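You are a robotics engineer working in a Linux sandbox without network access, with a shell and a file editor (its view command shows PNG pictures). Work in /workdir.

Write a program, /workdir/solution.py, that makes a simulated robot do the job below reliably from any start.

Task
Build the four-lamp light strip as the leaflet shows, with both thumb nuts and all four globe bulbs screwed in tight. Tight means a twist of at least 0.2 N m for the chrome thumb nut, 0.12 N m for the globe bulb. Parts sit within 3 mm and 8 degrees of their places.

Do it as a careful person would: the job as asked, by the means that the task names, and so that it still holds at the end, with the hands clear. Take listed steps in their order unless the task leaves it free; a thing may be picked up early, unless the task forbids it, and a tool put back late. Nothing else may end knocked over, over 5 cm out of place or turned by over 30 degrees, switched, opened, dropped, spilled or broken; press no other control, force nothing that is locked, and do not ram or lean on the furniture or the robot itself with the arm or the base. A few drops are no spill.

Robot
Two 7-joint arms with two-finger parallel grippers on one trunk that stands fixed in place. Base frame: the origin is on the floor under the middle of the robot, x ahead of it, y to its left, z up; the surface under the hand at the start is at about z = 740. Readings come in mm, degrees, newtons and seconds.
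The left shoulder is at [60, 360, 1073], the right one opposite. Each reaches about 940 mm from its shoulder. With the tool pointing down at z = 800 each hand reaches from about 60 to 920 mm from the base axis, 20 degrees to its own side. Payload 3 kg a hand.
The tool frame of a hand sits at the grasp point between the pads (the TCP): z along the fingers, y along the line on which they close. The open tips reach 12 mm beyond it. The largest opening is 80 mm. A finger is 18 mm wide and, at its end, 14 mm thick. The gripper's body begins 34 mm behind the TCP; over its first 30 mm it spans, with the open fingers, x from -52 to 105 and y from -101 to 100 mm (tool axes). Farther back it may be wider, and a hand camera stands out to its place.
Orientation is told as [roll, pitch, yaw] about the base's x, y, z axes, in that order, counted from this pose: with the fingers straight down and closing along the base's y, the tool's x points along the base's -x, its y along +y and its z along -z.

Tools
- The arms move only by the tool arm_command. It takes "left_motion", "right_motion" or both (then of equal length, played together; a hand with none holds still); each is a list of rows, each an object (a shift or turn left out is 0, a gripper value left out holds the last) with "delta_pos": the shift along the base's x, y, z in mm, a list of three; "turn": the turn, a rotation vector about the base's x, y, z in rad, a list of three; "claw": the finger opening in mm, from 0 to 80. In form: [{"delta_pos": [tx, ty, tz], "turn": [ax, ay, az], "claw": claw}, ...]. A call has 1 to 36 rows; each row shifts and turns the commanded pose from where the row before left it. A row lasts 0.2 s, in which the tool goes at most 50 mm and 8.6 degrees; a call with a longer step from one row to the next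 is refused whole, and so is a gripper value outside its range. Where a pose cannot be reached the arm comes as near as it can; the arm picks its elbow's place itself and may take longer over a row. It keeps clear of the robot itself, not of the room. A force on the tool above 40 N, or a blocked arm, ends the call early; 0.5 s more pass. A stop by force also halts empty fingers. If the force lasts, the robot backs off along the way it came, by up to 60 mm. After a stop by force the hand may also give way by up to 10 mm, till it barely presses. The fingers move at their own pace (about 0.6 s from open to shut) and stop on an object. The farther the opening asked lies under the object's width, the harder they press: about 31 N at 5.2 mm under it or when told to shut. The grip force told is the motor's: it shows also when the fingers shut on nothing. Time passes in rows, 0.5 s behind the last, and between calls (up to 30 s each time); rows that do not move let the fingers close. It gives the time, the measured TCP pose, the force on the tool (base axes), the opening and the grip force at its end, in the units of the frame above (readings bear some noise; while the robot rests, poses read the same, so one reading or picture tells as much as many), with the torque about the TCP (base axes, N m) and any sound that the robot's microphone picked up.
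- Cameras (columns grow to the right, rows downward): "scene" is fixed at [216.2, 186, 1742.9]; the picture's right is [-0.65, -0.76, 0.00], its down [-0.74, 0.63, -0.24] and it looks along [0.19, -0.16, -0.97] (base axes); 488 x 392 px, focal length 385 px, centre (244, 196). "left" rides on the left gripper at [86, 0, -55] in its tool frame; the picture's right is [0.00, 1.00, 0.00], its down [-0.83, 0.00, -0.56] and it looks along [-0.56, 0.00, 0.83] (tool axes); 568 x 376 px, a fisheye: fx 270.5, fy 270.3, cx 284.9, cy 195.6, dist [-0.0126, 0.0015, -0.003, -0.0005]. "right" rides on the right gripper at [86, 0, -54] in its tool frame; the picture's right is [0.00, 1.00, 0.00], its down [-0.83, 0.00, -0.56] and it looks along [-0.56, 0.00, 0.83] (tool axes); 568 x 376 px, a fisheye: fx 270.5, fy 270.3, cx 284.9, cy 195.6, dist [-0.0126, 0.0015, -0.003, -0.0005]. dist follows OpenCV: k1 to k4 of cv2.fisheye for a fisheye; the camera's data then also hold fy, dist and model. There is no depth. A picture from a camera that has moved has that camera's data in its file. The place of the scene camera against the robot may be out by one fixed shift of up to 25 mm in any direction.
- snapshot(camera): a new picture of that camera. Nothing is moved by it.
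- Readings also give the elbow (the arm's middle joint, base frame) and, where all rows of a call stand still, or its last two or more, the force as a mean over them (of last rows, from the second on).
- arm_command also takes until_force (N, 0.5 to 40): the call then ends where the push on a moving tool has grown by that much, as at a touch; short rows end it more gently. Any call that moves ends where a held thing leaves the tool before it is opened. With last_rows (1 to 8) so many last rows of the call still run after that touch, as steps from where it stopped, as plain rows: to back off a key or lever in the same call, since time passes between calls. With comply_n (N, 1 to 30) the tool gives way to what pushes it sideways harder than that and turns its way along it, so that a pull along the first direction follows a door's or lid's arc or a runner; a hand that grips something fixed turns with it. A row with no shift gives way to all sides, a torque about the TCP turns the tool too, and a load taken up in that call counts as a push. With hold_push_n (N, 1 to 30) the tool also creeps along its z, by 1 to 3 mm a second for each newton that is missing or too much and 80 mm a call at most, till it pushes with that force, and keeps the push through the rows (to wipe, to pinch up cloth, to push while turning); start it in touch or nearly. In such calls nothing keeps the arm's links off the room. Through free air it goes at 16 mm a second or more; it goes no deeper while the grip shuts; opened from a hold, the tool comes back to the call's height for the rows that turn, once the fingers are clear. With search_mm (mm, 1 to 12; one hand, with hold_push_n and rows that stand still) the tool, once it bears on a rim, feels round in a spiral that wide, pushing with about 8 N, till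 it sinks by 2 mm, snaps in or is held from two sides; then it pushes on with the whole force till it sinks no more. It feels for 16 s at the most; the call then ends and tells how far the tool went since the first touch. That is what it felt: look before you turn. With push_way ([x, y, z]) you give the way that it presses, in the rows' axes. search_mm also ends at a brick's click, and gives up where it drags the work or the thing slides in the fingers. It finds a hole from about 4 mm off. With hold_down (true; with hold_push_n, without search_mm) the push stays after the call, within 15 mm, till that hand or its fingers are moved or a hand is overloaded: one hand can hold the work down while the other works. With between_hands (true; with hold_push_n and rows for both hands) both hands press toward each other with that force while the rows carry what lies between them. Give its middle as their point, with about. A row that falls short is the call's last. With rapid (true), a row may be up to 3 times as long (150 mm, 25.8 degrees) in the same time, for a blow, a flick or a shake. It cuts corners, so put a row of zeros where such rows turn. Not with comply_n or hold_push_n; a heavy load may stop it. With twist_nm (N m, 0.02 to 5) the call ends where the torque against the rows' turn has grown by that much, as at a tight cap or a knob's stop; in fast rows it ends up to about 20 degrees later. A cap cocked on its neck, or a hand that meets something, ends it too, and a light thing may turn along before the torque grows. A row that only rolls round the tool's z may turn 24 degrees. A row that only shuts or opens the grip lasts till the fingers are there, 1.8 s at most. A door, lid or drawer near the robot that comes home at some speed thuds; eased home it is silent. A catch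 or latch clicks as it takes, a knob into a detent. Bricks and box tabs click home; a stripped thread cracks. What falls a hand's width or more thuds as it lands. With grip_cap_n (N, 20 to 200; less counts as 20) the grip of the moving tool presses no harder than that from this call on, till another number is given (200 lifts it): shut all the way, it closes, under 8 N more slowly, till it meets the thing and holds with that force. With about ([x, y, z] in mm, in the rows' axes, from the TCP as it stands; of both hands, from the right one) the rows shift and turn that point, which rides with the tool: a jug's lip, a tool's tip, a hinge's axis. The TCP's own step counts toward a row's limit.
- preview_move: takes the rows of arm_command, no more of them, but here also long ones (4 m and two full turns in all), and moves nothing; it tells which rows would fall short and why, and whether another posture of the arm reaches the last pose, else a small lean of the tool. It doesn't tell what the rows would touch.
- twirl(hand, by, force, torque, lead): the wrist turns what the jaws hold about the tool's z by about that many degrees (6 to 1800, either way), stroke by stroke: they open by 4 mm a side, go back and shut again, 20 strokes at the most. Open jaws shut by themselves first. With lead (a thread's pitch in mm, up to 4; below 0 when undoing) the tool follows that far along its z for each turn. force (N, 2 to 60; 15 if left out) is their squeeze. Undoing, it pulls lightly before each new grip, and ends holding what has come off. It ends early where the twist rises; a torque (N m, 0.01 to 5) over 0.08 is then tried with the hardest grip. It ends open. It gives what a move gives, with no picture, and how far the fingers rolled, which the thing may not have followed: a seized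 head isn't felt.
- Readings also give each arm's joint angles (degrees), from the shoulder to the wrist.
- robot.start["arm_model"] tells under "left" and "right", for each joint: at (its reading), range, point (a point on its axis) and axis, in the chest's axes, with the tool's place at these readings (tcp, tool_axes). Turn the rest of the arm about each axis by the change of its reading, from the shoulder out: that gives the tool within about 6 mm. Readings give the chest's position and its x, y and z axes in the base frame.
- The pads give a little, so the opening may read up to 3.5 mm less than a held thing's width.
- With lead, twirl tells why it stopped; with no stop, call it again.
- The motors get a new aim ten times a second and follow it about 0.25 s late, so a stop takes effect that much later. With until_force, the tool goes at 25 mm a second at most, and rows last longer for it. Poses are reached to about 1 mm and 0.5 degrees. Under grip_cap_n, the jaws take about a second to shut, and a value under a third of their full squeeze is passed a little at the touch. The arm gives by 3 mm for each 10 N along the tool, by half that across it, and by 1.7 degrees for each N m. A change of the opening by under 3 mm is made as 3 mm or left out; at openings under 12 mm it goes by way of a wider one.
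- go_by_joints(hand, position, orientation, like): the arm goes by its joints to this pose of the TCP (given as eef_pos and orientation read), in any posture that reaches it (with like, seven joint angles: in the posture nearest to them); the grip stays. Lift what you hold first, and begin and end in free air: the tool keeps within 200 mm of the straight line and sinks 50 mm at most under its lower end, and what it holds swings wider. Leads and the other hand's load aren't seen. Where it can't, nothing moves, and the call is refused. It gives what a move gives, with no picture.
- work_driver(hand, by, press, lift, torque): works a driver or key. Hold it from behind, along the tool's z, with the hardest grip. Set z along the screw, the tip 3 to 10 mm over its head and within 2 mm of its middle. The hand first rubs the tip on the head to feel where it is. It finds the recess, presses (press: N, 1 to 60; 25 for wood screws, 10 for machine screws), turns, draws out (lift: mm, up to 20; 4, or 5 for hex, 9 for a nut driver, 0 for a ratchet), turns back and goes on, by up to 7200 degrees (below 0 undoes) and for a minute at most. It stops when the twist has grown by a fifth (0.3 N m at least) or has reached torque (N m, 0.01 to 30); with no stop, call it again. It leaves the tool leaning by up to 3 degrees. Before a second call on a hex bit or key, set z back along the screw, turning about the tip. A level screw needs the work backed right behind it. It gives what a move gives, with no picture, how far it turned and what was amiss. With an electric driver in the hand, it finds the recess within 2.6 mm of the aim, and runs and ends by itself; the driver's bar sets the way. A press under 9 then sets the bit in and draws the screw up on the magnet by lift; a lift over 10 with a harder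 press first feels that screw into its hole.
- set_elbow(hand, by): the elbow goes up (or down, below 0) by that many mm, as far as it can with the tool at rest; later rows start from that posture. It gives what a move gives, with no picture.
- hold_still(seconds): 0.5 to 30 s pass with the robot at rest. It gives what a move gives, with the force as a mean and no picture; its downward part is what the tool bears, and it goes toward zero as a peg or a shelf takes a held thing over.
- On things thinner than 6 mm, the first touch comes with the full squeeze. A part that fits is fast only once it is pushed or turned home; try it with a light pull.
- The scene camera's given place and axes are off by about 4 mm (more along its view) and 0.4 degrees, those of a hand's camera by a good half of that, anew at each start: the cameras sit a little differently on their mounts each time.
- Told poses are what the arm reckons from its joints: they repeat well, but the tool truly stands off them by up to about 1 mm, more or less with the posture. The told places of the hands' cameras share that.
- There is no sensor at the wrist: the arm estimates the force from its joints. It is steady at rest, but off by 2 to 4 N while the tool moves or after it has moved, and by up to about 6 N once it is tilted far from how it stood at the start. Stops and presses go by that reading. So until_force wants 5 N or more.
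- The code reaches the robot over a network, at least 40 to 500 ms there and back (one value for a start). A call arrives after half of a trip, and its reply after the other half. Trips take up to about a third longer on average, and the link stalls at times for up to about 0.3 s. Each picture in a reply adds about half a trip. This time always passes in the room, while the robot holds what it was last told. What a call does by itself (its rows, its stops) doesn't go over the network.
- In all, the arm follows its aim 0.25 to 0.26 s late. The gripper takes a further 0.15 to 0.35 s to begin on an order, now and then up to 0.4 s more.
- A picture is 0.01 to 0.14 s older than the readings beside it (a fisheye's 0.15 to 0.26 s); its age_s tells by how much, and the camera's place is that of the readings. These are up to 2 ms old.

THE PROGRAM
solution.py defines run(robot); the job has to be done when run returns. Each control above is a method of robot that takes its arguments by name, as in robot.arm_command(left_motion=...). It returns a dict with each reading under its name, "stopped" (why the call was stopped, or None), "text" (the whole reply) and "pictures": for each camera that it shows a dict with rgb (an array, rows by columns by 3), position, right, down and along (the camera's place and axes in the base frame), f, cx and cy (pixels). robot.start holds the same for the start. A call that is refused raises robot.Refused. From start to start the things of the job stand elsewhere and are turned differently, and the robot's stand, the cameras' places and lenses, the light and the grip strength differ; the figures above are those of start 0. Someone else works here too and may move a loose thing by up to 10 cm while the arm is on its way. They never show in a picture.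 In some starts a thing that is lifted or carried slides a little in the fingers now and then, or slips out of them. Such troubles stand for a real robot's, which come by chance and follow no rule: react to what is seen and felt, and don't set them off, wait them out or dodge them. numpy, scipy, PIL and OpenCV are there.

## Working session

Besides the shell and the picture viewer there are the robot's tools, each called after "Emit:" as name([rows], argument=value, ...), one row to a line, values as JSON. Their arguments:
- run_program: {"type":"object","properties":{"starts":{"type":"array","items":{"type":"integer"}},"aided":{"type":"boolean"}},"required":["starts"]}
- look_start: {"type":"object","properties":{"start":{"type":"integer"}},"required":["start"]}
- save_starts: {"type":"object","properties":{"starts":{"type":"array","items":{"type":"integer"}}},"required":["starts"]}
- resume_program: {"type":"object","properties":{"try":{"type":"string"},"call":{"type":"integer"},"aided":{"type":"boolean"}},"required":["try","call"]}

Start 0 reads:
time_s: 0.0
left_eef_pos: [580.9, 327.1, 1094.0]
left_orientation: [0.0, 0.0, -0.1]
left_force: [0.0, 0.0, 0.0]
left_ft_torque: [0.0, 0.0, 0.0]
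left_opening: 80.0
left_finger_force: 0.1
left_joint angles: [0.2, -5.4, 3.3, 121.4, 0.4, 64.0, 3.3]
left_elbow: [112.1, 355.0, 1395.0]
right_eef_pos: [515.2, -153.6, 1064.2]
right_orientation: [0.0, 0.1, 0.0]
right_force: [0.0, 0.0, 0.0]
right_ft_torque: [0.0, 0.0, 0.0]
right_opening: 80.0
right_finger_force: 0.1
right_joint angles: [18.4, -7.6, 5.8, 128.4, 0.9, 59.2, 23.8]
right_elbow: [95.0, -340.1, 1396.9]
chest position: [0.0, -0.1, 1072.9]
chest axes: [[1.0, -0.0004, 0.0], [0.0004, 1.0, 0.0], [0.0, 0.0, 1.0]]
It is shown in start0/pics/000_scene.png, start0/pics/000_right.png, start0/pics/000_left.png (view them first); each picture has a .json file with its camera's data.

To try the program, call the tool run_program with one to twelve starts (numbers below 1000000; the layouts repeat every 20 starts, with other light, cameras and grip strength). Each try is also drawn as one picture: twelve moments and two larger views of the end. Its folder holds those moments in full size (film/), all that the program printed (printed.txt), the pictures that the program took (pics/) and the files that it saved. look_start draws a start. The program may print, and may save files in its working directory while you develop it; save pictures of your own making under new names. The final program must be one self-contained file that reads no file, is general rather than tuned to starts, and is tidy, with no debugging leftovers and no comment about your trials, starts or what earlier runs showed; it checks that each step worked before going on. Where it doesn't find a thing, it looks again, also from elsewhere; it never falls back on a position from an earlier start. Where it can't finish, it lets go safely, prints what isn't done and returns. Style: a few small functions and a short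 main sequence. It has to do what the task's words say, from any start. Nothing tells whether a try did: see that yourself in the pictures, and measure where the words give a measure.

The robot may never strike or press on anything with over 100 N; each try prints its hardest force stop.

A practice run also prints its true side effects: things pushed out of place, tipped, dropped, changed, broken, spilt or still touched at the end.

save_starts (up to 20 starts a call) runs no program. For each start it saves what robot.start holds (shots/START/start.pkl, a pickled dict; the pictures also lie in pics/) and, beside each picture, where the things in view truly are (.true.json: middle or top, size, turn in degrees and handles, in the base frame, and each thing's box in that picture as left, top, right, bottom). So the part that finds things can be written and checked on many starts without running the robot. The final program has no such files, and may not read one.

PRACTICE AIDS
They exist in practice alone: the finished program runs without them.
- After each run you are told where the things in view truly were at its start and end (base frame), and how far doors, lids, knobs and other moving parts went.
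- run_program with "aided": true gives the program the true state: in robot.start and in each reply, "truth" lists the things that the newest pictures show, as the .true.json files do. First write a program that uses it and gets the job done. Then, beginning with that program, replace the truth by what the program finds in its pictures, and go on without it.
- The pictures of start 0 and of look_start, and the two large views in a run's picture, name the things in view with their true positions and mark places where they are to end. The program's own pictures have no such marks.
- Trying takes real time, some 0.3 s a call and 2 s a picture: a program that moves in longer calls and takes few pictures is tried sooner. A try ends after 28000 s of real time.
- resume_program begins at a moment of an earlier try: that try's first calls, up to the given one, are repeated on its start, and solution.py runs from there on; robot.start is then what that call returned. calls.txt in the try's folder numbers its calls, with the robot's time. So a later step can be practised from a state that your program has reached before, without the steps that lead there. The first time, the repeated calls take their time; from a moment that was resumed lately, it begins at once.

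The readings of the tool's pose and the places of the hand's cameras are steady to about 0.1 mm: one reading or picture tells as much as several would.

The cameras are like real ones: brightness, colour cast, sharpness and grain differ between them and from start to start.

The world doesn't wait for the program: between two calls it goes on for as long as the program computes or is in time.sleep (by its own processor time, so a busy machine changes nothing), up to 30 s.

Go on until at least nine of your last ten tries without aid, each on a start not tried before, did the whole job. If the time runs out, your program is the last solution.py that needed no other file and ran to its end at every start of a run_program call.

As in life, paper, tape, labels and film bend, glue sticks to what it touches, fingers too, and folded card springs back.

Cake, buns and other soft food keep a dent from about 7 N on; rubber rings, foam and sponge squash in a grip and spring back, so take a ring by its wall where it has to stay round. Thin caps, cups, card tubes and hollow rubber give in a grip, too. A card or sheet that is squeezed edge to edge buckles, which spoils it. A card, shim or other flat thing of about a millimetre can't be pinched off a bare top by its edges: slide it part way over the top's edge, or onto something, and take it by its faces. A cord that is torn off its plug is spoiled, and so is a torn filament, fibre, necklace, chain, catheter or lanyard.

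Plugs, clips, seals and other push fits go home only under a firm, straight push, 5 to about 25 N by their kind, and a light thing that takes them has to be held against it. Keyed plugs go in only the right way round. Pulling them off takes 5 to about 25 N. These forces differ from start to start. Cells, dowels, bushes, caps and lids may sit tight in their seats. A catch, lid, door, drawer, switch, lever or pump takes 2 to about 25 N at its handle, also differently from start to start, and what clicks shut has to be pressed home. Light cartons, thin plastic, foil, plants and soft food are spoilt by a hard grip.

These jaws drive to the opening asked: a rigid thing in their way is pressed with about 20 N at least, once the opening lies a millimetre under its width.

```bash
cd /workdir; ls -laR . | head -50; cat start0/pics/*.json; nproc; python3 -V; python3 -c "import cv2, scipy, numpy; print(cv2.__version__, scipy.__version__, numpy.__version__)"
```

```text
.:
total 16
drwxr-xr-x  4 agent agent 4096 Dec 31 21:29 .
drwxr-xr-x 22 root  root  4096 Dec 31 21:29 ..
drwxr-xr-x  2 agent agent 4096 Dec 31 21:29 pics
drwxr-xr-x  3 agent agent 4096 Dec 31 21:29 start0

./pics:
total 8
drwxr-xr-x 2 agent agent 4096 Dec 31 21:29 .
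drwxr-xr-x 4 agent agent 4096 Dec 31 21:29 ..

./start0:
total 12
drwxr-xr-x 3 agent agent 4096 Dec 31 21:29 .
drwxr-xr-x 4 agent agent 4096 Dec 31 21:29 ..
drwxr-xr-x 2 agent agent 4096 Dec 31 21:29 pics

./start0/pics:
total 960
drwxr-xr-x 2 agent agent   4096 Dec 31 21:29 .
drwxr-xr-x 3 agent agent   4096 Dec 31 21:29 ..
-rw-r--r-- 1 agent agent    269 Jan  1  1970 000_left.json
-rw-r--r-- 1 agent agent 310198 Jan  1  1970 000_left.png
-rw-r--r-- 1 agent agent    272 Jan  1  1970 000_right.json
-rw-r--r-- 1 agent agent 353203 Jan  1  1970 000_right.png
-rw-r--r-- 1 agent agent    196 Jan  1  1970 000_scene.json
-rw-r--r-- 1 agent agent 294095 Jan  1  1970 000_scene.png
{"position": [495.3, 326.7, 1147.8], "right": [0.0015, 1.0, -0.0004], "down": [0.8271, -0.001, 0.562], "along": [0.562, -0.0013, -0.8271], "f": 270.5, "cx": 284.9, "cy": 195.6, "fy": 270.3, "dist": [-0.0126, 0.0015, -0.003, -0.0005], "model": "fisheye", "age_s": 0.198}{"position": [429.5, -154.0, 1119.1], "right": [0.001, 1.0, -0.0004], "down": [0.8274, -0.0006, 0.5617], "along": [0.5617, -0.0009, -0.8274], "f": 270.5, "cx": 284.9, "cy": 195.6, "fy": 270.3, "dist": [-0.0126, 0.0015, -0.003, -0.0005], "model": "fisheye", "age_s": 0.188}{"position": [216.2, 186.0, 1742.9], "right": [-0.648, -0.7616, 0.0], "down": [-0.7386, 0.6284, -0.2441], "along": [0.1859, -0.1582, -0.9698], "f": 384.7, "cx": 244.0, "cy": 196.0, "age_s": 0.078}2
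Python 3.13.15
4.12.0 1.16.1 2.3.5
```

View /workdir/start0/pics/000_scene.png

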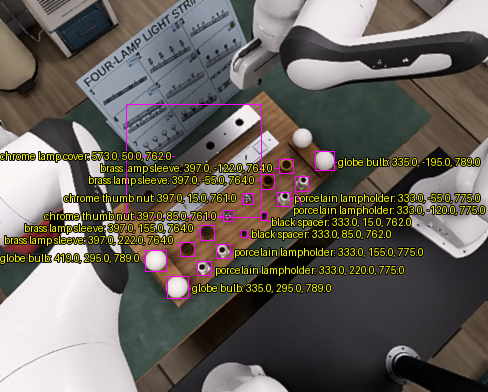

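View /workdir/start0/pics/000_right.png

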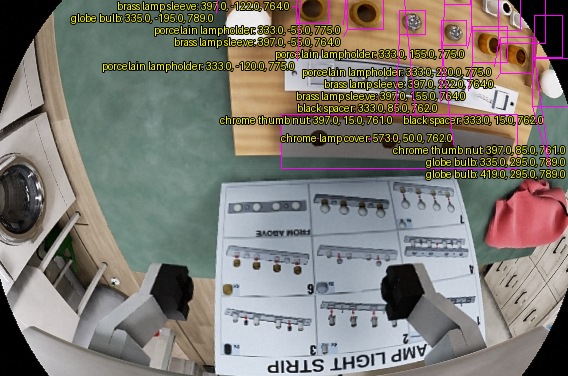

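View /workdir/start0/pics/000_left.png

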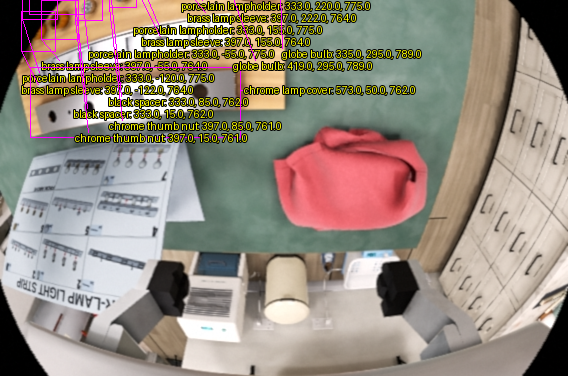

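Emit:
save_starts(starts=[0,1,2,3,4,5,6,7,8,9,10,11,12,13,14,15,16,17,18,19])

```text
shots/0: start.pkl, pics/000_scene.true.json, pics/000_right.true.json, pics/000_left.true.json
shots/1: start.pkl, pics/000_scene.true.json, pics/000_right.true.json, pics/000_left.true.json
shots/2: start.pkl, pics/000_scene.true.json, pics/000_right.true.json, pics/000_left.true.json
shots/3: start.pkl, pics/000_scene.true.json, pics/000_right.true.json, pics/000_left.true.json
shots/4: start.pkl, pics/000_scene.true.json, pics/000_right.true.json, pics/000_left.true.json
shots/5: start.pkl, pics/000_scene.true.json, pics/000_right.true.json, pics/000_left.true.json
shots/6: start.pkl, pics/000_scene.true.json, pics/000_right.true.json, pics/000_left.true.json
shots/7: start.pkl, pics/000_scene.true.json, pics/000_right.true.json, pics/000_left.true.json
shots/8: start.pkl, pics/000_scene.true.json, pics/000_right.true.json, pics/000_left.true.json
shots/9: start.pkl, pics/000_scene.true.json, pics/000_right.true.json, pics/000_left.true.json
shots/10: start.pkl, pics/000_scene.true.json, pics/000_right.true.json, pics/000_left.true.json
shots/11: start.pkl, pics/000_scene.true.json, pics/000_right.true.json, pics/000_left.true.json
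shots/12: start.pkl, pics/000_scene.true.json, pics/000_right.true.json, pics/000_left.true.json
shots/13: start.pkl, pics/000_scene.true.json, pics/000_right.true.json, pics/000_left.true.json
shots/14: start.pkl, pics/000_scene.true.json, pics/000_right.true.json, pics/000_left.true.json
shots/15: start.pkl, pics/000_scene.true.json, pics/000_right.true.json, pics/000_left.true.json
shots/16: start.pkl, pics/000_scene.true.json, pics/000_right.true.json, pics/000_left.true.json
shots/17: start.pkl, pics/000_scene.true.json, pics/000_right.true.json, pics/000_left.true.json
shots/18: start.pkl, pics/000_scene.true.json, pics/000_right.true.json, pics/000_left.true.json
shots/19: start.pkl, pics/000_scene.true.json, pics/000_right.true.json, pics/000_left.true.json
```

Emit:
look_start(start=1)

```text
time_s: 0.0
left_eef_pos: [638.5, 265.6, 1044.0]
left_orientation: [0.0, -0.1, -0.2]
left_force: [0.0, 0.0, 0.0]
left_ft_torque: [0.0, 0.0, 0.0]
left_opening: 79.9
left_finger_force: 0.0
left_joint angles: [4.3, 7.9, 5.1, 112.6, -0.9, 59.4, 9.6]
left_elbow: [184.2, 343.1, 1375.0]
right_eef_pos: [545.1, -200.6, 1044.5]
right_orientation: [0.0, 0.0, -0.1]
right_force: [0.0, 0.0, 0.0]
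right_ft_torque: [0.0, 0.0, 0.0]
right_opening: 79.9
right_finger_force: 0.1
right_joint angles: [13.0, -4.6, 5.1, 128.1, 0.5, 56.5, 17.9]
right_elbow: [112.9, -340.0, 1395.1]
chest position: [0.1, -0.1, 1073.2]
chest axes: [[1.0, -0.0004, 0.0], [0.0004, 1.0, 0.0], [0.0, 0.0, 1.0]]
pictures: runs/002_start1/pics/000_scene.png, runs/002_start1/pics/000_right.png, runs/002_start1/pics/000_left.png
```

```bash
cd /workdir; cat shots/0/pics/000_scene.true.json; echo; ls -R shots/0; python3 -c "
import pickle
s=pickle.load(open('shots/0/start.pkl','rb'))
for k,v in s.items():
    if k!='pictures': print(k,v)
for k,v in s['pictures'].items(): print(k,{a:(b if a!='rgb' else b.shape) for a,b in v.items()})
"
```

```text
{"time_s": 0.0, "things": [{"name": "porcelain lampholder", "centre": [333.0, 220.0, 775.0], "size": [26.0, 26.0, 46.0], "yaw": -90.0, "tilt": 0, "foot_top_z": [752.0, 798.0], "box": [197, 261, 211, 275]}, {"name": "brass lamp sleeve", "centre": [397.0, 222.0, 764.0], "size": [34.0, 34.0, 24.0], "yaw": -90.0, "tilt": 0, "foot_top_z": [752.0, 775.0], "box": [180, 242, 194, 256]}, {"name": "porcelain lampholder", "centre": [333.0, 155.0, 775.0], "size": [26.0, 26.0, 46.0], "yaw": -90.0, "tilt": 0, "foot_top_z": [752.0, 798.0], "box": [216, 244, 230, 258]}, {"name": "brass lamp sleeve", "centre": [397.0, 155.0, 764.0], "size": [34.0, 34.0, 24.0], "yaw": -90.0, "tilt": 0, "foot_top_z": [752.0, 775.0], "box": [200, 225, 214, 240]}, {"name": "porcelain lampholder", "centre": [333.0, -55.0, 775.0], "size": [26.0, 26.0, 46.0], "yaw": -90.0, "tilt": 0, "foot_top_z": [752.0, 798.0], "box": [277, 192, 290, 206]}, {"name": "brass lamp sleeve", "centre": [397.0, -55.0, 764.0], "size": [34.0, 34.0, 24.0], "yaw": -90.0, "tilt": 0, "foot_top_z": [752.0, 775.0], "box": [261, 174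, 274, 189]}, {"name": "porcelain lampholder", "centre": [333.0, -120.0, 775.0], "size": [26.0, 26.0, 46.0], "yaw": -90.0, "tilt": 0, "foot_top_z": [752.0, 798.0], "box": [295, 176, 308, 191]}, {"name": "brass lamp sleeve", "centre": [397.0, -122.0, 764.0], "size": [34.0, 34.0, 24.0], "yaw": -90.0, "tilt": 0, "foot_top_z": [752.0, 775.0], "box": [279, 159, 293, 173]}, {"name": "black spacer", "centre": [333.0, 85.0, 762.0], "size": [16.0, 16.0, 20.0], "yaw": -90.0, "tilt": 0, "foot_top_z": [752.0, 772.0], "box": [241, 230, 247, 237]}, {"name": "black spacer", "centre": [333.0, 15.0, 762.0], "size": [16.0, 16.0, 20.0], "yaw": -90.0, "tilt": 0, "foot_top_z": [752.0, 772.0], "box": [261, 212, 267, 220]}, {"name": "chrome lamp cover", "centre": [573.0, 50.0, 762.0], "size": [420.0, 58.0, 21.0], "yaw": -90.0, "tilt": 0, "foot_top_z": [752.0, 773.0], "box": [126, 104, 261, 217]}, {"name": "chrome thumb nut", "centre": [397.0, 85.0, 761.0], "size": [25.0, 25.0, 19.0], "yaw": -90.0, "tilt": 0, "foot_top_z": [752.0, 771.0], "box": [223, 210, 233, 221]}, {"name": "chrome thumb nut", "centre": [397.0, 15.0, 761.0], "size": [25.0, 25.0, 19.0], "yaw": -90.0, "tilt": 0, "foot_top_z": [752.0, 771.0], "box": [243, 193, 253, 204]}, {"name": "globe bulb", "centre": [335.0, 295.0, 789.0], "size": [50.0, 50.0, 75.0], "yaw": -90.0, "tilt": 0, "foot_top_z": [752.0, 827.0], "box": [167, 276, 188, 298]}, {"name": "globe bulb", "centre": [419.0, 295.0, 789.0], "size": [50.0, 50.0, 75.0], "yaw": -90.0, "tilt": 0, "foot_top_z": [752.0, 827.0], "box": [145, 250, 166, 271]}, {"name": "globe bulb", "centre": [335.0, -195.0, 789.0], "size": [50.0, 50.0, 75.0], "yaw": -90.0, "tilt": 0, "foot_top_z": [752.0, 827.0], "box": [315, 151, 334, 170]}]}
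shots/0:
pics
start.pkl

shots/0/pics:
000_left.json
000_left.png
000_left.true.json
000_right.json
000_right.png
000_right.true.json
000_scene.json
000_scene.png
000_scene.true.json
stopped None
text time_s: 0.0
left_eef_pos: [580.9, 327.1, 1094.0]
left_orientation: [0.0, 0.0, -0.1]
left_force: [0.0, 0.0, 0.0]
left_ft_torque: [0.0, 0.0, 0.0]
left_opening: 80.0
left_finger_force: 0.1
left_joint angles: [0.2, -5.4, 3.3, 121.4, 0.4, 64.0, 3.3]
left_elbow: [112.1, 355.0, 1395.0]
right_eef_pos: [515.2, -153.6, 1064.2]
right_orientation: [0.0, 0.1, 0.0]
right_force: [0.0, 0.0, 0.0]
right_ft_torque: [0.0, 0.0, 0.0]
right_opening: 80.0
right_finger_force: 0.1
right_joint angles: [18.4, -7.6, 5.8, 128.4, 0.9, 59.2, 23.8]
right_elbow: [95.0, -340.1, 1396.9]
chest position: [0.0, -0.1, 1072.9]
chest axes: [[1.0, -0.0004, 0.0], [0.0004, 1.0, 0.0], [0.0, 0.0, 1.0]]
time_s 0.0
left_eef_pos [580.9, 327.1, 1094.0]
left_orientation [0.0, 0.0, -0.1]
left_force [0.0, 0.0, 0.0]
left_ft_torque [0.0, 0.0, 0.0]
left_opening 80.0
left_finger_force 0.1
left_joint angles [0.2, -5.4, 3.3, 121.4, 0.4, 64.0, 3.3]
left_elbow [112.1, 355.0, 1395.0]
right_eef_pos [515.2, -153.6, 1064.2]
right_orientation [0.0, 0.1, 0.0]
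right_force [0.0, 0.0, 0.0]
right_ft_torque [0.0, 0.0, 0.0]
right_opening 80.0
right_finger_force 0.1
right_joint angles [18.4, -7.6, 5.8, 128.4, 0.9, 59.2, 23.8]
right_elbow [95.0, -340.1, 1396.9]
chest position [0.0, -0.1, 1072.9]
chest axes [[1.0, -0.0004, 0.0], [0.0004, 1.0, 0.0], [0.0, 0.0, 1.0]]
arm_model {'left': {'at': [0.22, -5.39, 3.3, 121.39, 0.36, 64.0, 3.31], 'range': [[-164.0, 164.0], [-99.0, 99.0], [-164.0, 164.0], [6.0, 174.0], [-164.0, 164.0], [-33.0, 179.0], [-209.0, 119.0]], 'point': [[60.0, 360.0, 0.0], [60.0, 360.0, 0.0], [30.3, 360.1, 314.6], [112.3, 355.1, 322.3], [492.9, 332.3, 228.1], [492.9, 332.3, 228.1], [580.7, 327.1, 121.1]], 'axis': [[0.0, 0.0, -1.0], [0.0038, 1.0, 0.0], [0.0939, -0.0004, -0.9956], [0.0611, 0.9981, 0.0054], [-0.8972, 0.0526, 0.4385], [0.0583, 0.9983, -0.0003], [0.0001, 0.0003, 1.0]], 'slides': [False, False, False, False, False, False, False], 'tcp': [580.7, 327.1, 21.1], 'tool_axes': [[-1.0, 0.0007, 0.0001], [0.0007, 1.0, -0.0003], [-0.0001, -0.0003, -1.0]]}, 'right': {'at': [18.39, -7.6, 5.85, 128.4, 0.88, 59.23, 23.75], 'range': [[-164.0, 164.0], [-99.0, 99.0], [-164.0, 164.0], [6.0, 174.0], [-164.0, 164.0], [-33.0, 179.0], [-209.0, 119.0]], 'point': [[60.0, -360.0, 0.0], [60.0, -360.0, 0.0], [20.3, -373.2, 313.2], [94.9, -339.5, 324.1], [434.9, -188.7, 198.1], [434.9, -188.7, 198.1], [515.4, -153.3, 91.0]], 'axis': [[0.0, 0.0, 1.0], [-0.3155, 0.9489, 0.0], [-0.1255, -0.0417, 0.9912], [-0.4097, 0.9121, -0.0135], [0.7861, 0.3455, -0.5126], [-0.4025, 0.9154, -0.0002], [-0.001, -0.0007, -1.0]], 'slides': [False, False, False, False, False, False, False], 'tcp': [515.3, -153.4, -9.0], 'tool_axes': [[-1.0, 0.0003, 0.001], [0.0003, 1.0, -0.0007], [-0.001, -0.0007, -1.0]]}}
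scene {'position': array([ 216.2,  186. , 1742.9]), 'right': array([-0.648 , -0.7616,  0.    ]), 'down': array([-0.7386,  0.6284, -0.2441]), 'along': array([ 0.1859, -0.1582, -0.9698]), 'f': 384.7, 'cx': 244.0, 'cy': 196.0, 'age_s': 0.078, 'rgb': (392, 488, 3)}
right {'position': array([ 429.5, -154. , 1119.1]), 'right': array([ 1.e-03,  1.e+00, -4.e-04]), 'down': array([ 8.274e-01, -6.000e-04,  5.617e-01]), 'along': array([ 0.5617, -0.0009, -0.8274]), 'f': 270.5, 'cx': 284.9, 'cy': 195.6, 'fy': 270.3, 'dist': array([-0.0126,  0.0015, -0.003 , -0.0005]), 'model': 'fisheye', 'age_s': 0.188, 'rgb': (376, 568, 3)}
left {'position': array([ 495.3,  326.7, 1147.8]), 'right': array([ 1.5e-03,  1.0e+00, -4.0e-04]), 'down': array([ 0.8271, -0.001 ,  0.562 ]), 'along': array([ 0.562 , -0.0013, -0.8271]), 'f': 270.5, 'cx': 284.9, 'cy': 195.6, 'fy': 270.3, 'dist': array([-0.0126,  0.0015, -0.003 , -0.0005]), 'model': 'fisheye', 'age_s': 0.198, 'rgb': (376, 568, 3)}
```

```bash
cd /workdir; mkdir -p tmp; python3 -c "
import cv2, numpy as np
ims=[cv2.imread(f'shots/{i}/pics/000_scene.png') for i in range(20)]
print([i.shape for i in ims])
for k in range(2):
    rows=[np.hstack([cv2.resize(ims[k*12+r*4+c],(488,392)) if k*12+r*4+c<20 else np.zeros((392,488,3),np.uint8) for c in range(4)]) for r in range(3 if k==0 else 2)]
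    cv2.imwrite(f'tmp/m{k}.png',np.vstack(rows))
"
```

```text
[(392, 488, 3), (392, 488, 3), (392, 488, 3), (392, 488, 3), (392, 488, 3), (392, 488, 3), (392, 488, 3), (392, 488, 3), (392, 488, 3), (392, 488, 3), (392, 488, 3), (392, 488, 3), (392, 488, 3), (392, 488, 3), (392, 488, 3), (392, 488, 3), (392, 488, 3), (392, 488, 3), (392, 488, 3), (392, 488, 3)]
```

View /workdir/tmp/m0.png

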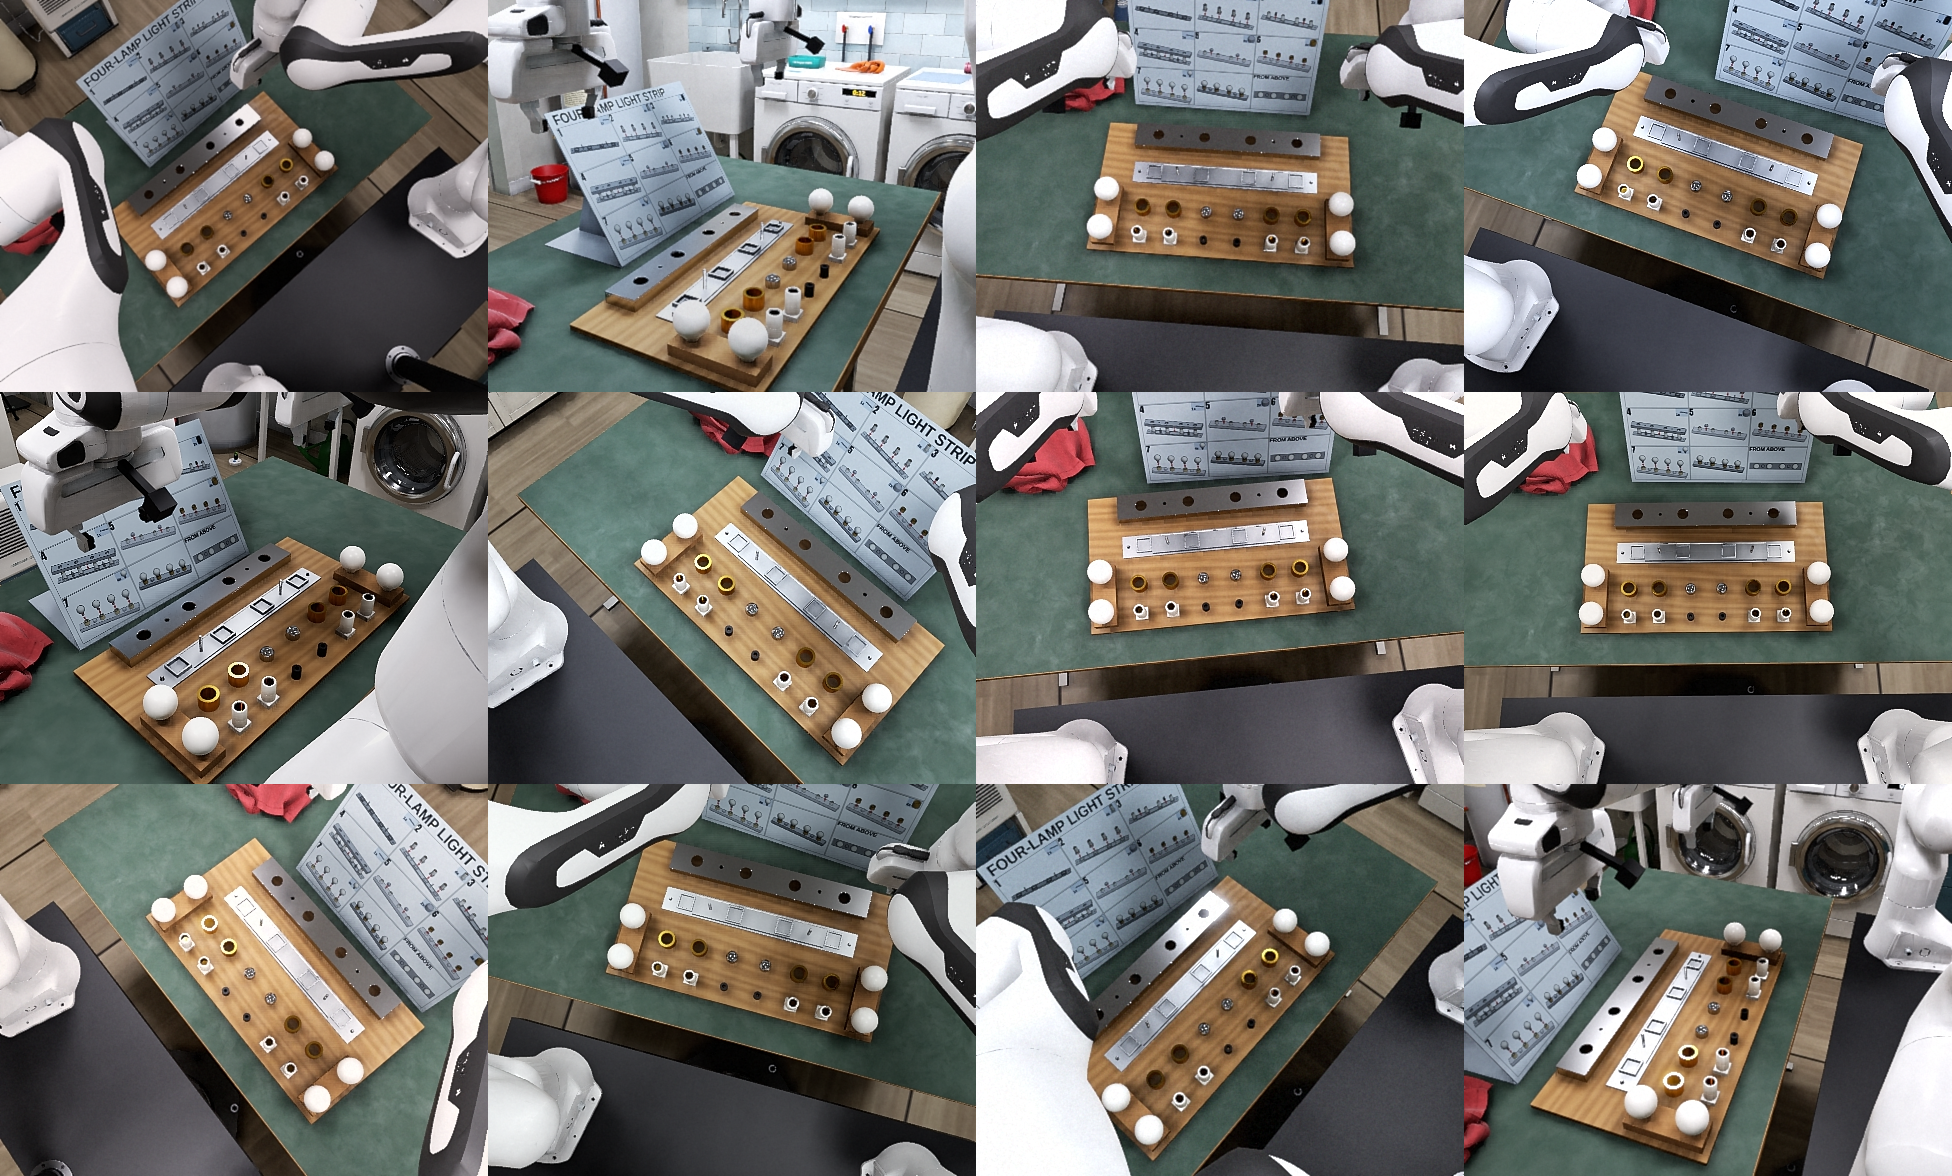

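View /workdir/tmp/m1.png

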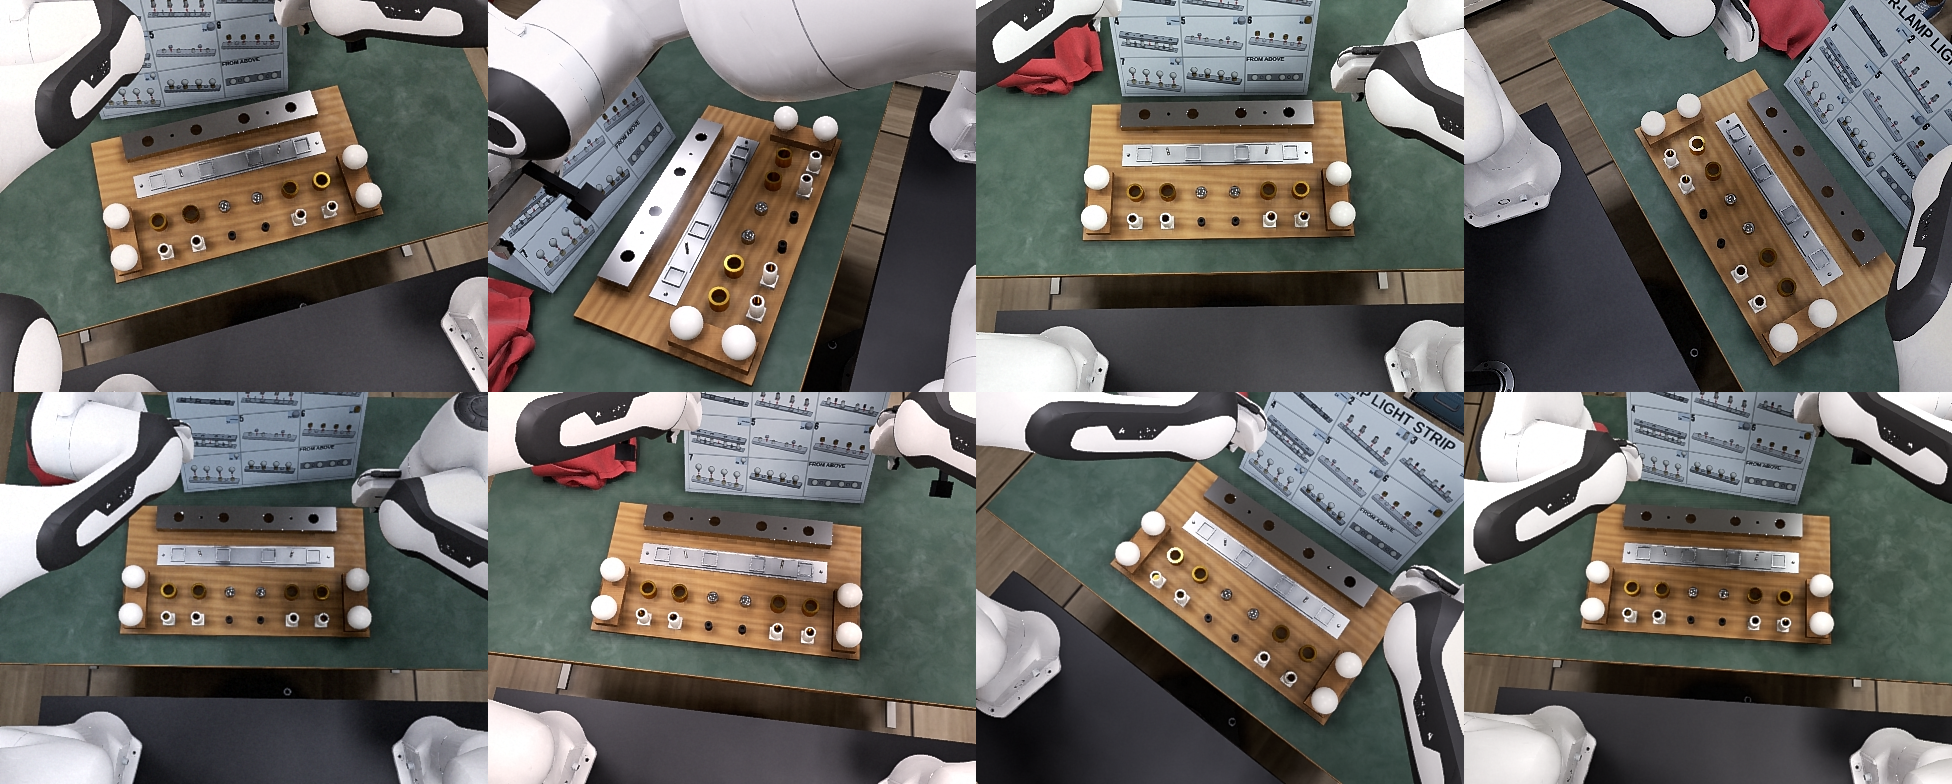

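```bash
cd /workdir; python3 -c "
import json,pickle
for i in range(20):
    T={}
    for c in ['scene','left','right']:
        for t in json.load(open(f'shots/{i}/pics/000_{c}.true.json'))['things']:
            T[(t['name'],tuple(t['centre']))]=t
    s=pickle.load(open(f'shots/{i}/start.pkl','rb'))
    print(i,len(T),s['left_eef_pos'],s['right_eef_pos'],s['chest position'],s['pictures']['scene']['position'])
    if i<4:
      for k,t in sorted(T.items()): print('   ',t['name'],t['centre'],t['yaw'],t['size'],t['foot_top_z'])
    else:
      print('   ',[(t['name'][:8],t['centre'],t['yaw'],t['size']) for t in T.values() if 'cover' in t['name'] or t['name'].split()[-1] not in ('lampholder','sleeve','spacer','nut','bulb')])
"
```

```text
0 16 [580.9, 327.1, 1094.0] [515.2, -153.6, 1064.2] [0.0, -0.1, 1072.9] [ 216.2  186.  1742.9]
    black spacer [333.0, 15.0, 762.0] -90.0 [16.0, 16.0, 20.0] [752.0, 772.0]
    black spacer [333.0, 85.0, 762.0] -90.0 [16.0, 16.0, 20.0] [752.0, 772.0]
    brass lamp sleeve [397.0, -122.0, 764.0] -90.0 [34.0, 34.0, 24.0] [752.0, 775.0]
    brass lamp sleeve [397.0, -55.0, 764.0] -90.0 [34.0, 34.0, 24.0] [752.0, 775.0]
    brass lamp sleeve [397.0, 155.0, 764.0] -90.0 [34.0, 34.0, 24.0] [752.0, 775.0]
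    brass lamp sleeve [397.0, 222.0, 764.0] -90.0 [34.0, 34.0, 24.0] [752.0, 775.0]
    chrome lamp cover [573.0, 50.0, 762.0] -90.0 [420.0, 58.0, 21.0] [752.0, 773.0]
    chrome thumb nut [397.0, 15.0, 761.0] -90.0 [25.0, 25.0, 19.0] [752.0, 771.0]
    chrome thumb nut [397.0, 85.0, 761.0] -90.0 [25.0, 25.0, 19.0] [752.0, 771.0]
    globe bulb [335.0, -195.0, 789.0] -90.0 [50.0, 50.0, 75.0] [752.0, 827.0]
    globe bulb [335.0, 295.0, 789.0] -90.0 [50.0, 50.0, 75.0] [752.0, 827.0]
    globe bulb [419.0, 295.0, 789.0] -90.0 [50.0, 50.0, 75.0] [752.0, 827.0]
    porcelain lampholder [333.0, -120.0, 775.0] -90.0 [26.0, 26.0, 46.0] [752.0, 798.0]
    porcelain lampholder [333.0, -55.0, 775.0] -90.0 [26.0, 26.0, 46.0] [752.0, 798.0]
    porcelain lampholder [333.0, 155.0, 775.0] -90.0 [26.0, 26.0, 46.0] [752.0, 798.0]
    porcelain lampholder [333.0, 220.0, 775.0] -90.0 [26.0, 26.0, 46.0] [752.0, 798.0]
1 16 [638.5, 265.6, 1044.0] [545.1, -200.6, 1044.5] [0.1, -0.1, 1073.2] [  83.5  796.9 1193.6]
    black spacer [333.0, 15.0, 762.0] -90.0 [16.0, 16.0, 20.0] [752.0, 772.0]
    black spacer [333.0, 85.0, 762.0] -90.0 [16.0, 16.0, 20.0] [752.0, 772.0]
    brass lamp sleeve [397.0, -122.0, 764.0] -90.0 [34.0, 34.0, 24.0] [752.0, 775.0]
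    brass lamp sleeve [397.0, -55.0, 764.0] -90.0 [34.0, 34.0, 24.0] [752.0, 775.0]
    brass lamp sleeve [397.0, 155.0, 764.0] -90.0 [34.0, 34.0, 24.0] [752.0, 775.0]
    brass lamp sleeve [397.0, 222.0, 764.0] -90.0 [34.0, 34.0, 24.0] [752.0, 775.0]
    chrome lamp cover [573.0, 50.0, 762.0] -90.0 [420.0, 58.0, 21.0] [752.0, 773.0]
    chrome thumb nut [397.0, 15.0, 761.0] -90.0 [25.0, 25.0, 19.0] [752.0, 771.0]
    chrome thumb nut [397.0, 85.0, 761.0] -90.0 [25.0, 25.0, 19.0] [752.0, 771.0]
    globe bulb [335.0, -195.0, 789.0] -90.0 [50.0, 50.0, 75.0] [752.0, 827.0]
    globe bulb [335.0, 295.0, 789.0] -90.0 [50.0, 50.0, 75.0] [752.0, 827.0]
    globe bulb [419.0, 295.0, 789.0] -90.0 [50.0, 50.0, 75.0] [752.0, 827.0]
    porcelain lampholder [333.0, -120.0, 775.0] -90.0 [26.0, 26.0, 46.0] [752.0, 798.0]
    porcelain lampholder [333.0, -55.0, 775.0] -90.0 [26.0, 26.0, 46.0] [752.0, 798.0]
    porcelain lampholder [333.0, 155.0, 775.0] -90.0 [26.0, 26.0, 46.0] [752.0, 798.0]
    porcelain lampholder [333.0, 220.0, 775.0] -90.0 [26.0, 26.0, 46.0] [752.0, 798.0]
2 16 [499.3, 292.7, 1065.0] [548.8, -239.1, 1005.0] [0.0, -0.0, 1073.0] [  53.2   26.5 1663.2]
    black spacer [333.0, 15.0, 762.0] -90.0 [16.0, 16.0, 20.0] [752.0, 772.0]
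    black spacer [333.0, 85.0, 762.0] -90.0 [16.0, 16.0, 20.0] [752.0, 772.0]
    brass lamp sleeve [397.0, -122.0, 764.0] -90.0 [34.0, 34.0, 24.0] [752.0, 775.0]
    brass lamp sleeve [397.0, -55.0, 764.0] -90.0 [34.0, 34.0, 24.0] [752.0, 775.0]
    brass lamp sleeve [397.0, 155.0, 764.0] -90.0 [34.0, 34.0, 24.0] [752.0, 775.0]
    brass lamp sleeve [397.0, 222.0, 764.0] -90.0 [34.0, 34.0, 24.0] [752.0, 775.0]
    chrome lamp cover [573.0, 50.0, 762.0] -90.0 [420.0, 58.0, 21.0] [752.0, 773.0]
    chrome thumb nut [397.0, 15.0, 761.0] -90.0 [25.0, 25.0, 19.0] [752.0, 771.0]
    chrome thumb nut [397.0, 85.0, 761.0] -90.0 [25.0, 25.0, 19.0] [752.0, 771.0]
    globe bulb [335.0, -195.0, 789.0] -90.0 [50.0, 50.0, 75.0] [752.0, 827.0]
    globe bulb [335.0, 295.0, 789.0] -90.0 [50.0, 50.0, 75.0] [752.0, 827.0]
    globe bulb [419.0, 295.0, 789.0] -90.0 [50.0, 50.0, 75.0] [752.0, 827.0]
    porcelain lampholder [333.0, -120.0, 775.0] -90.0 [26.0, 26.0, 46.0] [752.0, 798.0]
    porcelain lampholder [333.0, -55.0, 775.0] -90.0 [26.0, 26.0, 46.0] [752.0, 798.0]
    porcelain lampholder [333.0, 155.0, 775.0] -90.0 [26.0, 26.0, 46.0] [752.0, 798.0]
    porcelain lampholder [333.0, 220.0, 775.0] -90.0 [26.0, 26.0, 46.0] [752.0, 798.0]
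3 16 [529.2, 275.9, 992.7] [559.7, -242.4, 1064.7] [-0.2, 0.0, 1072.9] [ 178.7  -22.9 1754.1]
    black spacer [333.0, 15.0, 762.0] -90.0 [16.0, 16.0, 20.0] [752.0, 772.0]
    black spacer [333.0, 85.0, 762.0] -90.0 [16.0, 16.0, 20.0] [752.0, 772.0]
    brass lamp sleeve [397.0, -122.0, 764.0] -90.0 [34.0, 34.0, 24.0] [752.0, 775.0]
    brass lamp sleeve [397.0, -55.0, 764.0] -90.0 [34.0, 34.0, 24.0] [752.0, 775.0]
    brass lamp sleeve [397.0, 155.0, 764.0] -90.0 [34.0, 34.0, 24.0] [752.0, 775.0]
    brass lamp sleeve [397.0, 222.0, 764.0] -90.0 [34.0, 34.0, 24.0] [752.0, 775.0]
    chrome lamp cover [573.0, 50.0, 762.0] -90.0 [420.0, 58.0, 21.0] [752.0, 773.0]
    chrome thumb nut [397.0, 15.0, 761.0] -90.0 [25.0, 25.0, 19.0] [752.0, 771.0]
    chrome thumb nut [397.0, 85.0, 761.0] -90.0 [25.0, 25.0, 19.0] [752.0, 771.0]
    globe bulb [335.0, -195.0, 789.0] -90.0 [50.0, 50.0, 75.0] [752.0, 827.0]
    globe bulb [335.0, 295.0, 789.0] -90.0 [50.0, 50.0, 75.0] [752.0, 827.0]
    globe bulb [419.0, 295.0, 789.0] -90.0 [50.0, 50.0, 75.0] [752.0, 827.0]
    porcelain lampholder [333.0, -120.0, 775.0] -90.0 [26.0, 26.0, 46.0] [752.0, 798.0]
    porcelain lampholder [333.0, -55.0, 775.0] -90.0 [26.0, 26.0, 46.0] [752.0, 798.0]
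    porcelain lampholder [333.0, 155.0, 775.0] -90.0 [26.0, 26.0, 46.0] [752.0, 798.0]
    porcelain lampholder [333.0, 220.0, 775.0] -90.0 [26.0, 26.0, 46.0] [752.0, 798.0]
4 16 [501.5, 264.9, 1052.2] [545.0, -208.3, 1024.8] [0.0, 0.1, 1073.0] [  -5.2  571.8 1398.4]
    [('chrome l', [573.0, 50.0, 762.0], -90.0, [420.0, 58.0, 21.0])]
5 16 [564.7, 212.9, 1024.6] [588.1, -183.2, 1021.6] [-0.1, -0.1, 1073.1] [ 114.7 -127.2 1666.3]
    [('chrome l', [573.0, 50.0, 762.0], -90.0, [420.0, 58.0, 21.0])]
6 16 [589.2, 317.2, 1061.3] [537.9, -153.2, 1090.1] [-0.1, -0.0, 1073.1] [ 122.4   72.  1696.8]
    [('chrome l', [573.0, 50.0, 762.0], -90.0, [420.0, 58.0, 21.0])]
7 16 [589.5, 344.8, 1033.2] [653.1, -179.3, 1001.1] [-0.1, 0.0, 1073.1] [ 163.4   51.2 1706.3]
    [('chrome l', [573.0, 50.0, 762.0], -90.0, [420.0, 58.0, 21.0])]
8 16 [639.7, 266.2, 1020.3] [568.4, -270.7, 1090.8] [0.0, 0.1, 1073.0] [ 223.2 -109.7 1727.3]
    [('chrome l', [573.0, 50.0, 762.0], -90.0, [420.0, 58.0, 21.0])]
9 16 [565.6, 232.7, 1053.8] [521.9, -190.7, 1007.0] [0.1, 0.1, 1073.1] [ 220.    33.6 1700. ]
    [('chrome l', [573.0, 50.0, 762.0], -90.0, [420.0, 58.0, 21.0])]
10 16 [585.0, 321.2, 1009.5] [507.0, -164.2, 1024.0] [-0.0, 0.1, 1072.9] [ 175.   278.6 1662.1]
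    [('chrome l', [573.0, 50.0, 762.0], -90.0, [420.0, 58.0, 21.0])]
11 16 [539.1, 200.7, 1067.5] [511.3, -222.1, 1017.1] [0.0, 0.1, 1072.9] [ 178.6  669.9 1388.8]
    [('chrome l', [573.0, 50.0, 762.0], -90.0, [420.0, 58.0, 21.0])]
12 16 [601.1, 252.1, 1007.0] [606.8, -165.5, 999.4] [-0.1, 0.1, 1073.0] [ 131.2  115.3 1692.1]
    [('chrome l', [573.0, 50.0, 762.0], -90.0, [420.0, 58.0, 21.0])]
13 16 [574.5, 344.2, 1054.0] [589.1, -211.4, 996.7] [0.1, -0.1, 1072.9] [ 228.4  594.7 1508.8]
    [('chrome l', [573.0, 50.0, 762.0], -90.0, [420.0, 58.0, 21.0])]
14 16 [584.0, 289.6, 1068.0] [477.0, -225.4, 1023.1] [-0.2, 0.0, 1073.0] [ 109.8   50.8 1680.9]
    [('chrome l', [573.0, 50.0, 762.0], -90.0, [420.0, 58.0, 21.0])]
15 16 [481.6, 296.8, 998.1] [593.2, -216.6, 1046.6] [-0.0, 0.1, 1073.1] [ 193.7 -168.6 1666.6]
    [('chrome l', [573.0, 50.0, 762.0], -90.0, [420.0, 58.0, 21.0])]
16 16 [556.8, 237.2, 1040.7] [508.2, -232.9, 987.0] [-0.1, -0.0, 1072.9] [ 167.2   45.  1718.5]
    [('chrome l', [573.0, 50.0, 762.0], -90.0, [420.0, 58.0, 21.0])]
17 16 [575.0, 215.2, 1048.9] [579.0, -259.4, 1028.8] [-0.1, 0.1, 1073.1] [  62.4   12.6 1682.6]
    [('chrome l', [573.0, 50.0, 762.0], -90.0, [420.0, 58.0, 21.0])]
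18 16 [559.6, 245.7, 1020.6] [496.4, -236.5, 1025.0] [0.2, 0.0, 1073.0] [ 214.1  -36.3 1696.2]
    [('chrome l', [573.0, 50.0, 762.0], -90.0, [420.0, 58.0, 21.0])]
19 16 [529.5, 272.3, 1005.5] [625.2, -177.6, 1054.5] [0.1, 0.1, 1073.0] [ 150.    34.4 1689.3]
    [('chrome l', [573.0, 50.0, 762.0], -90.0, [420.0, 58.0, 21.0])]
```

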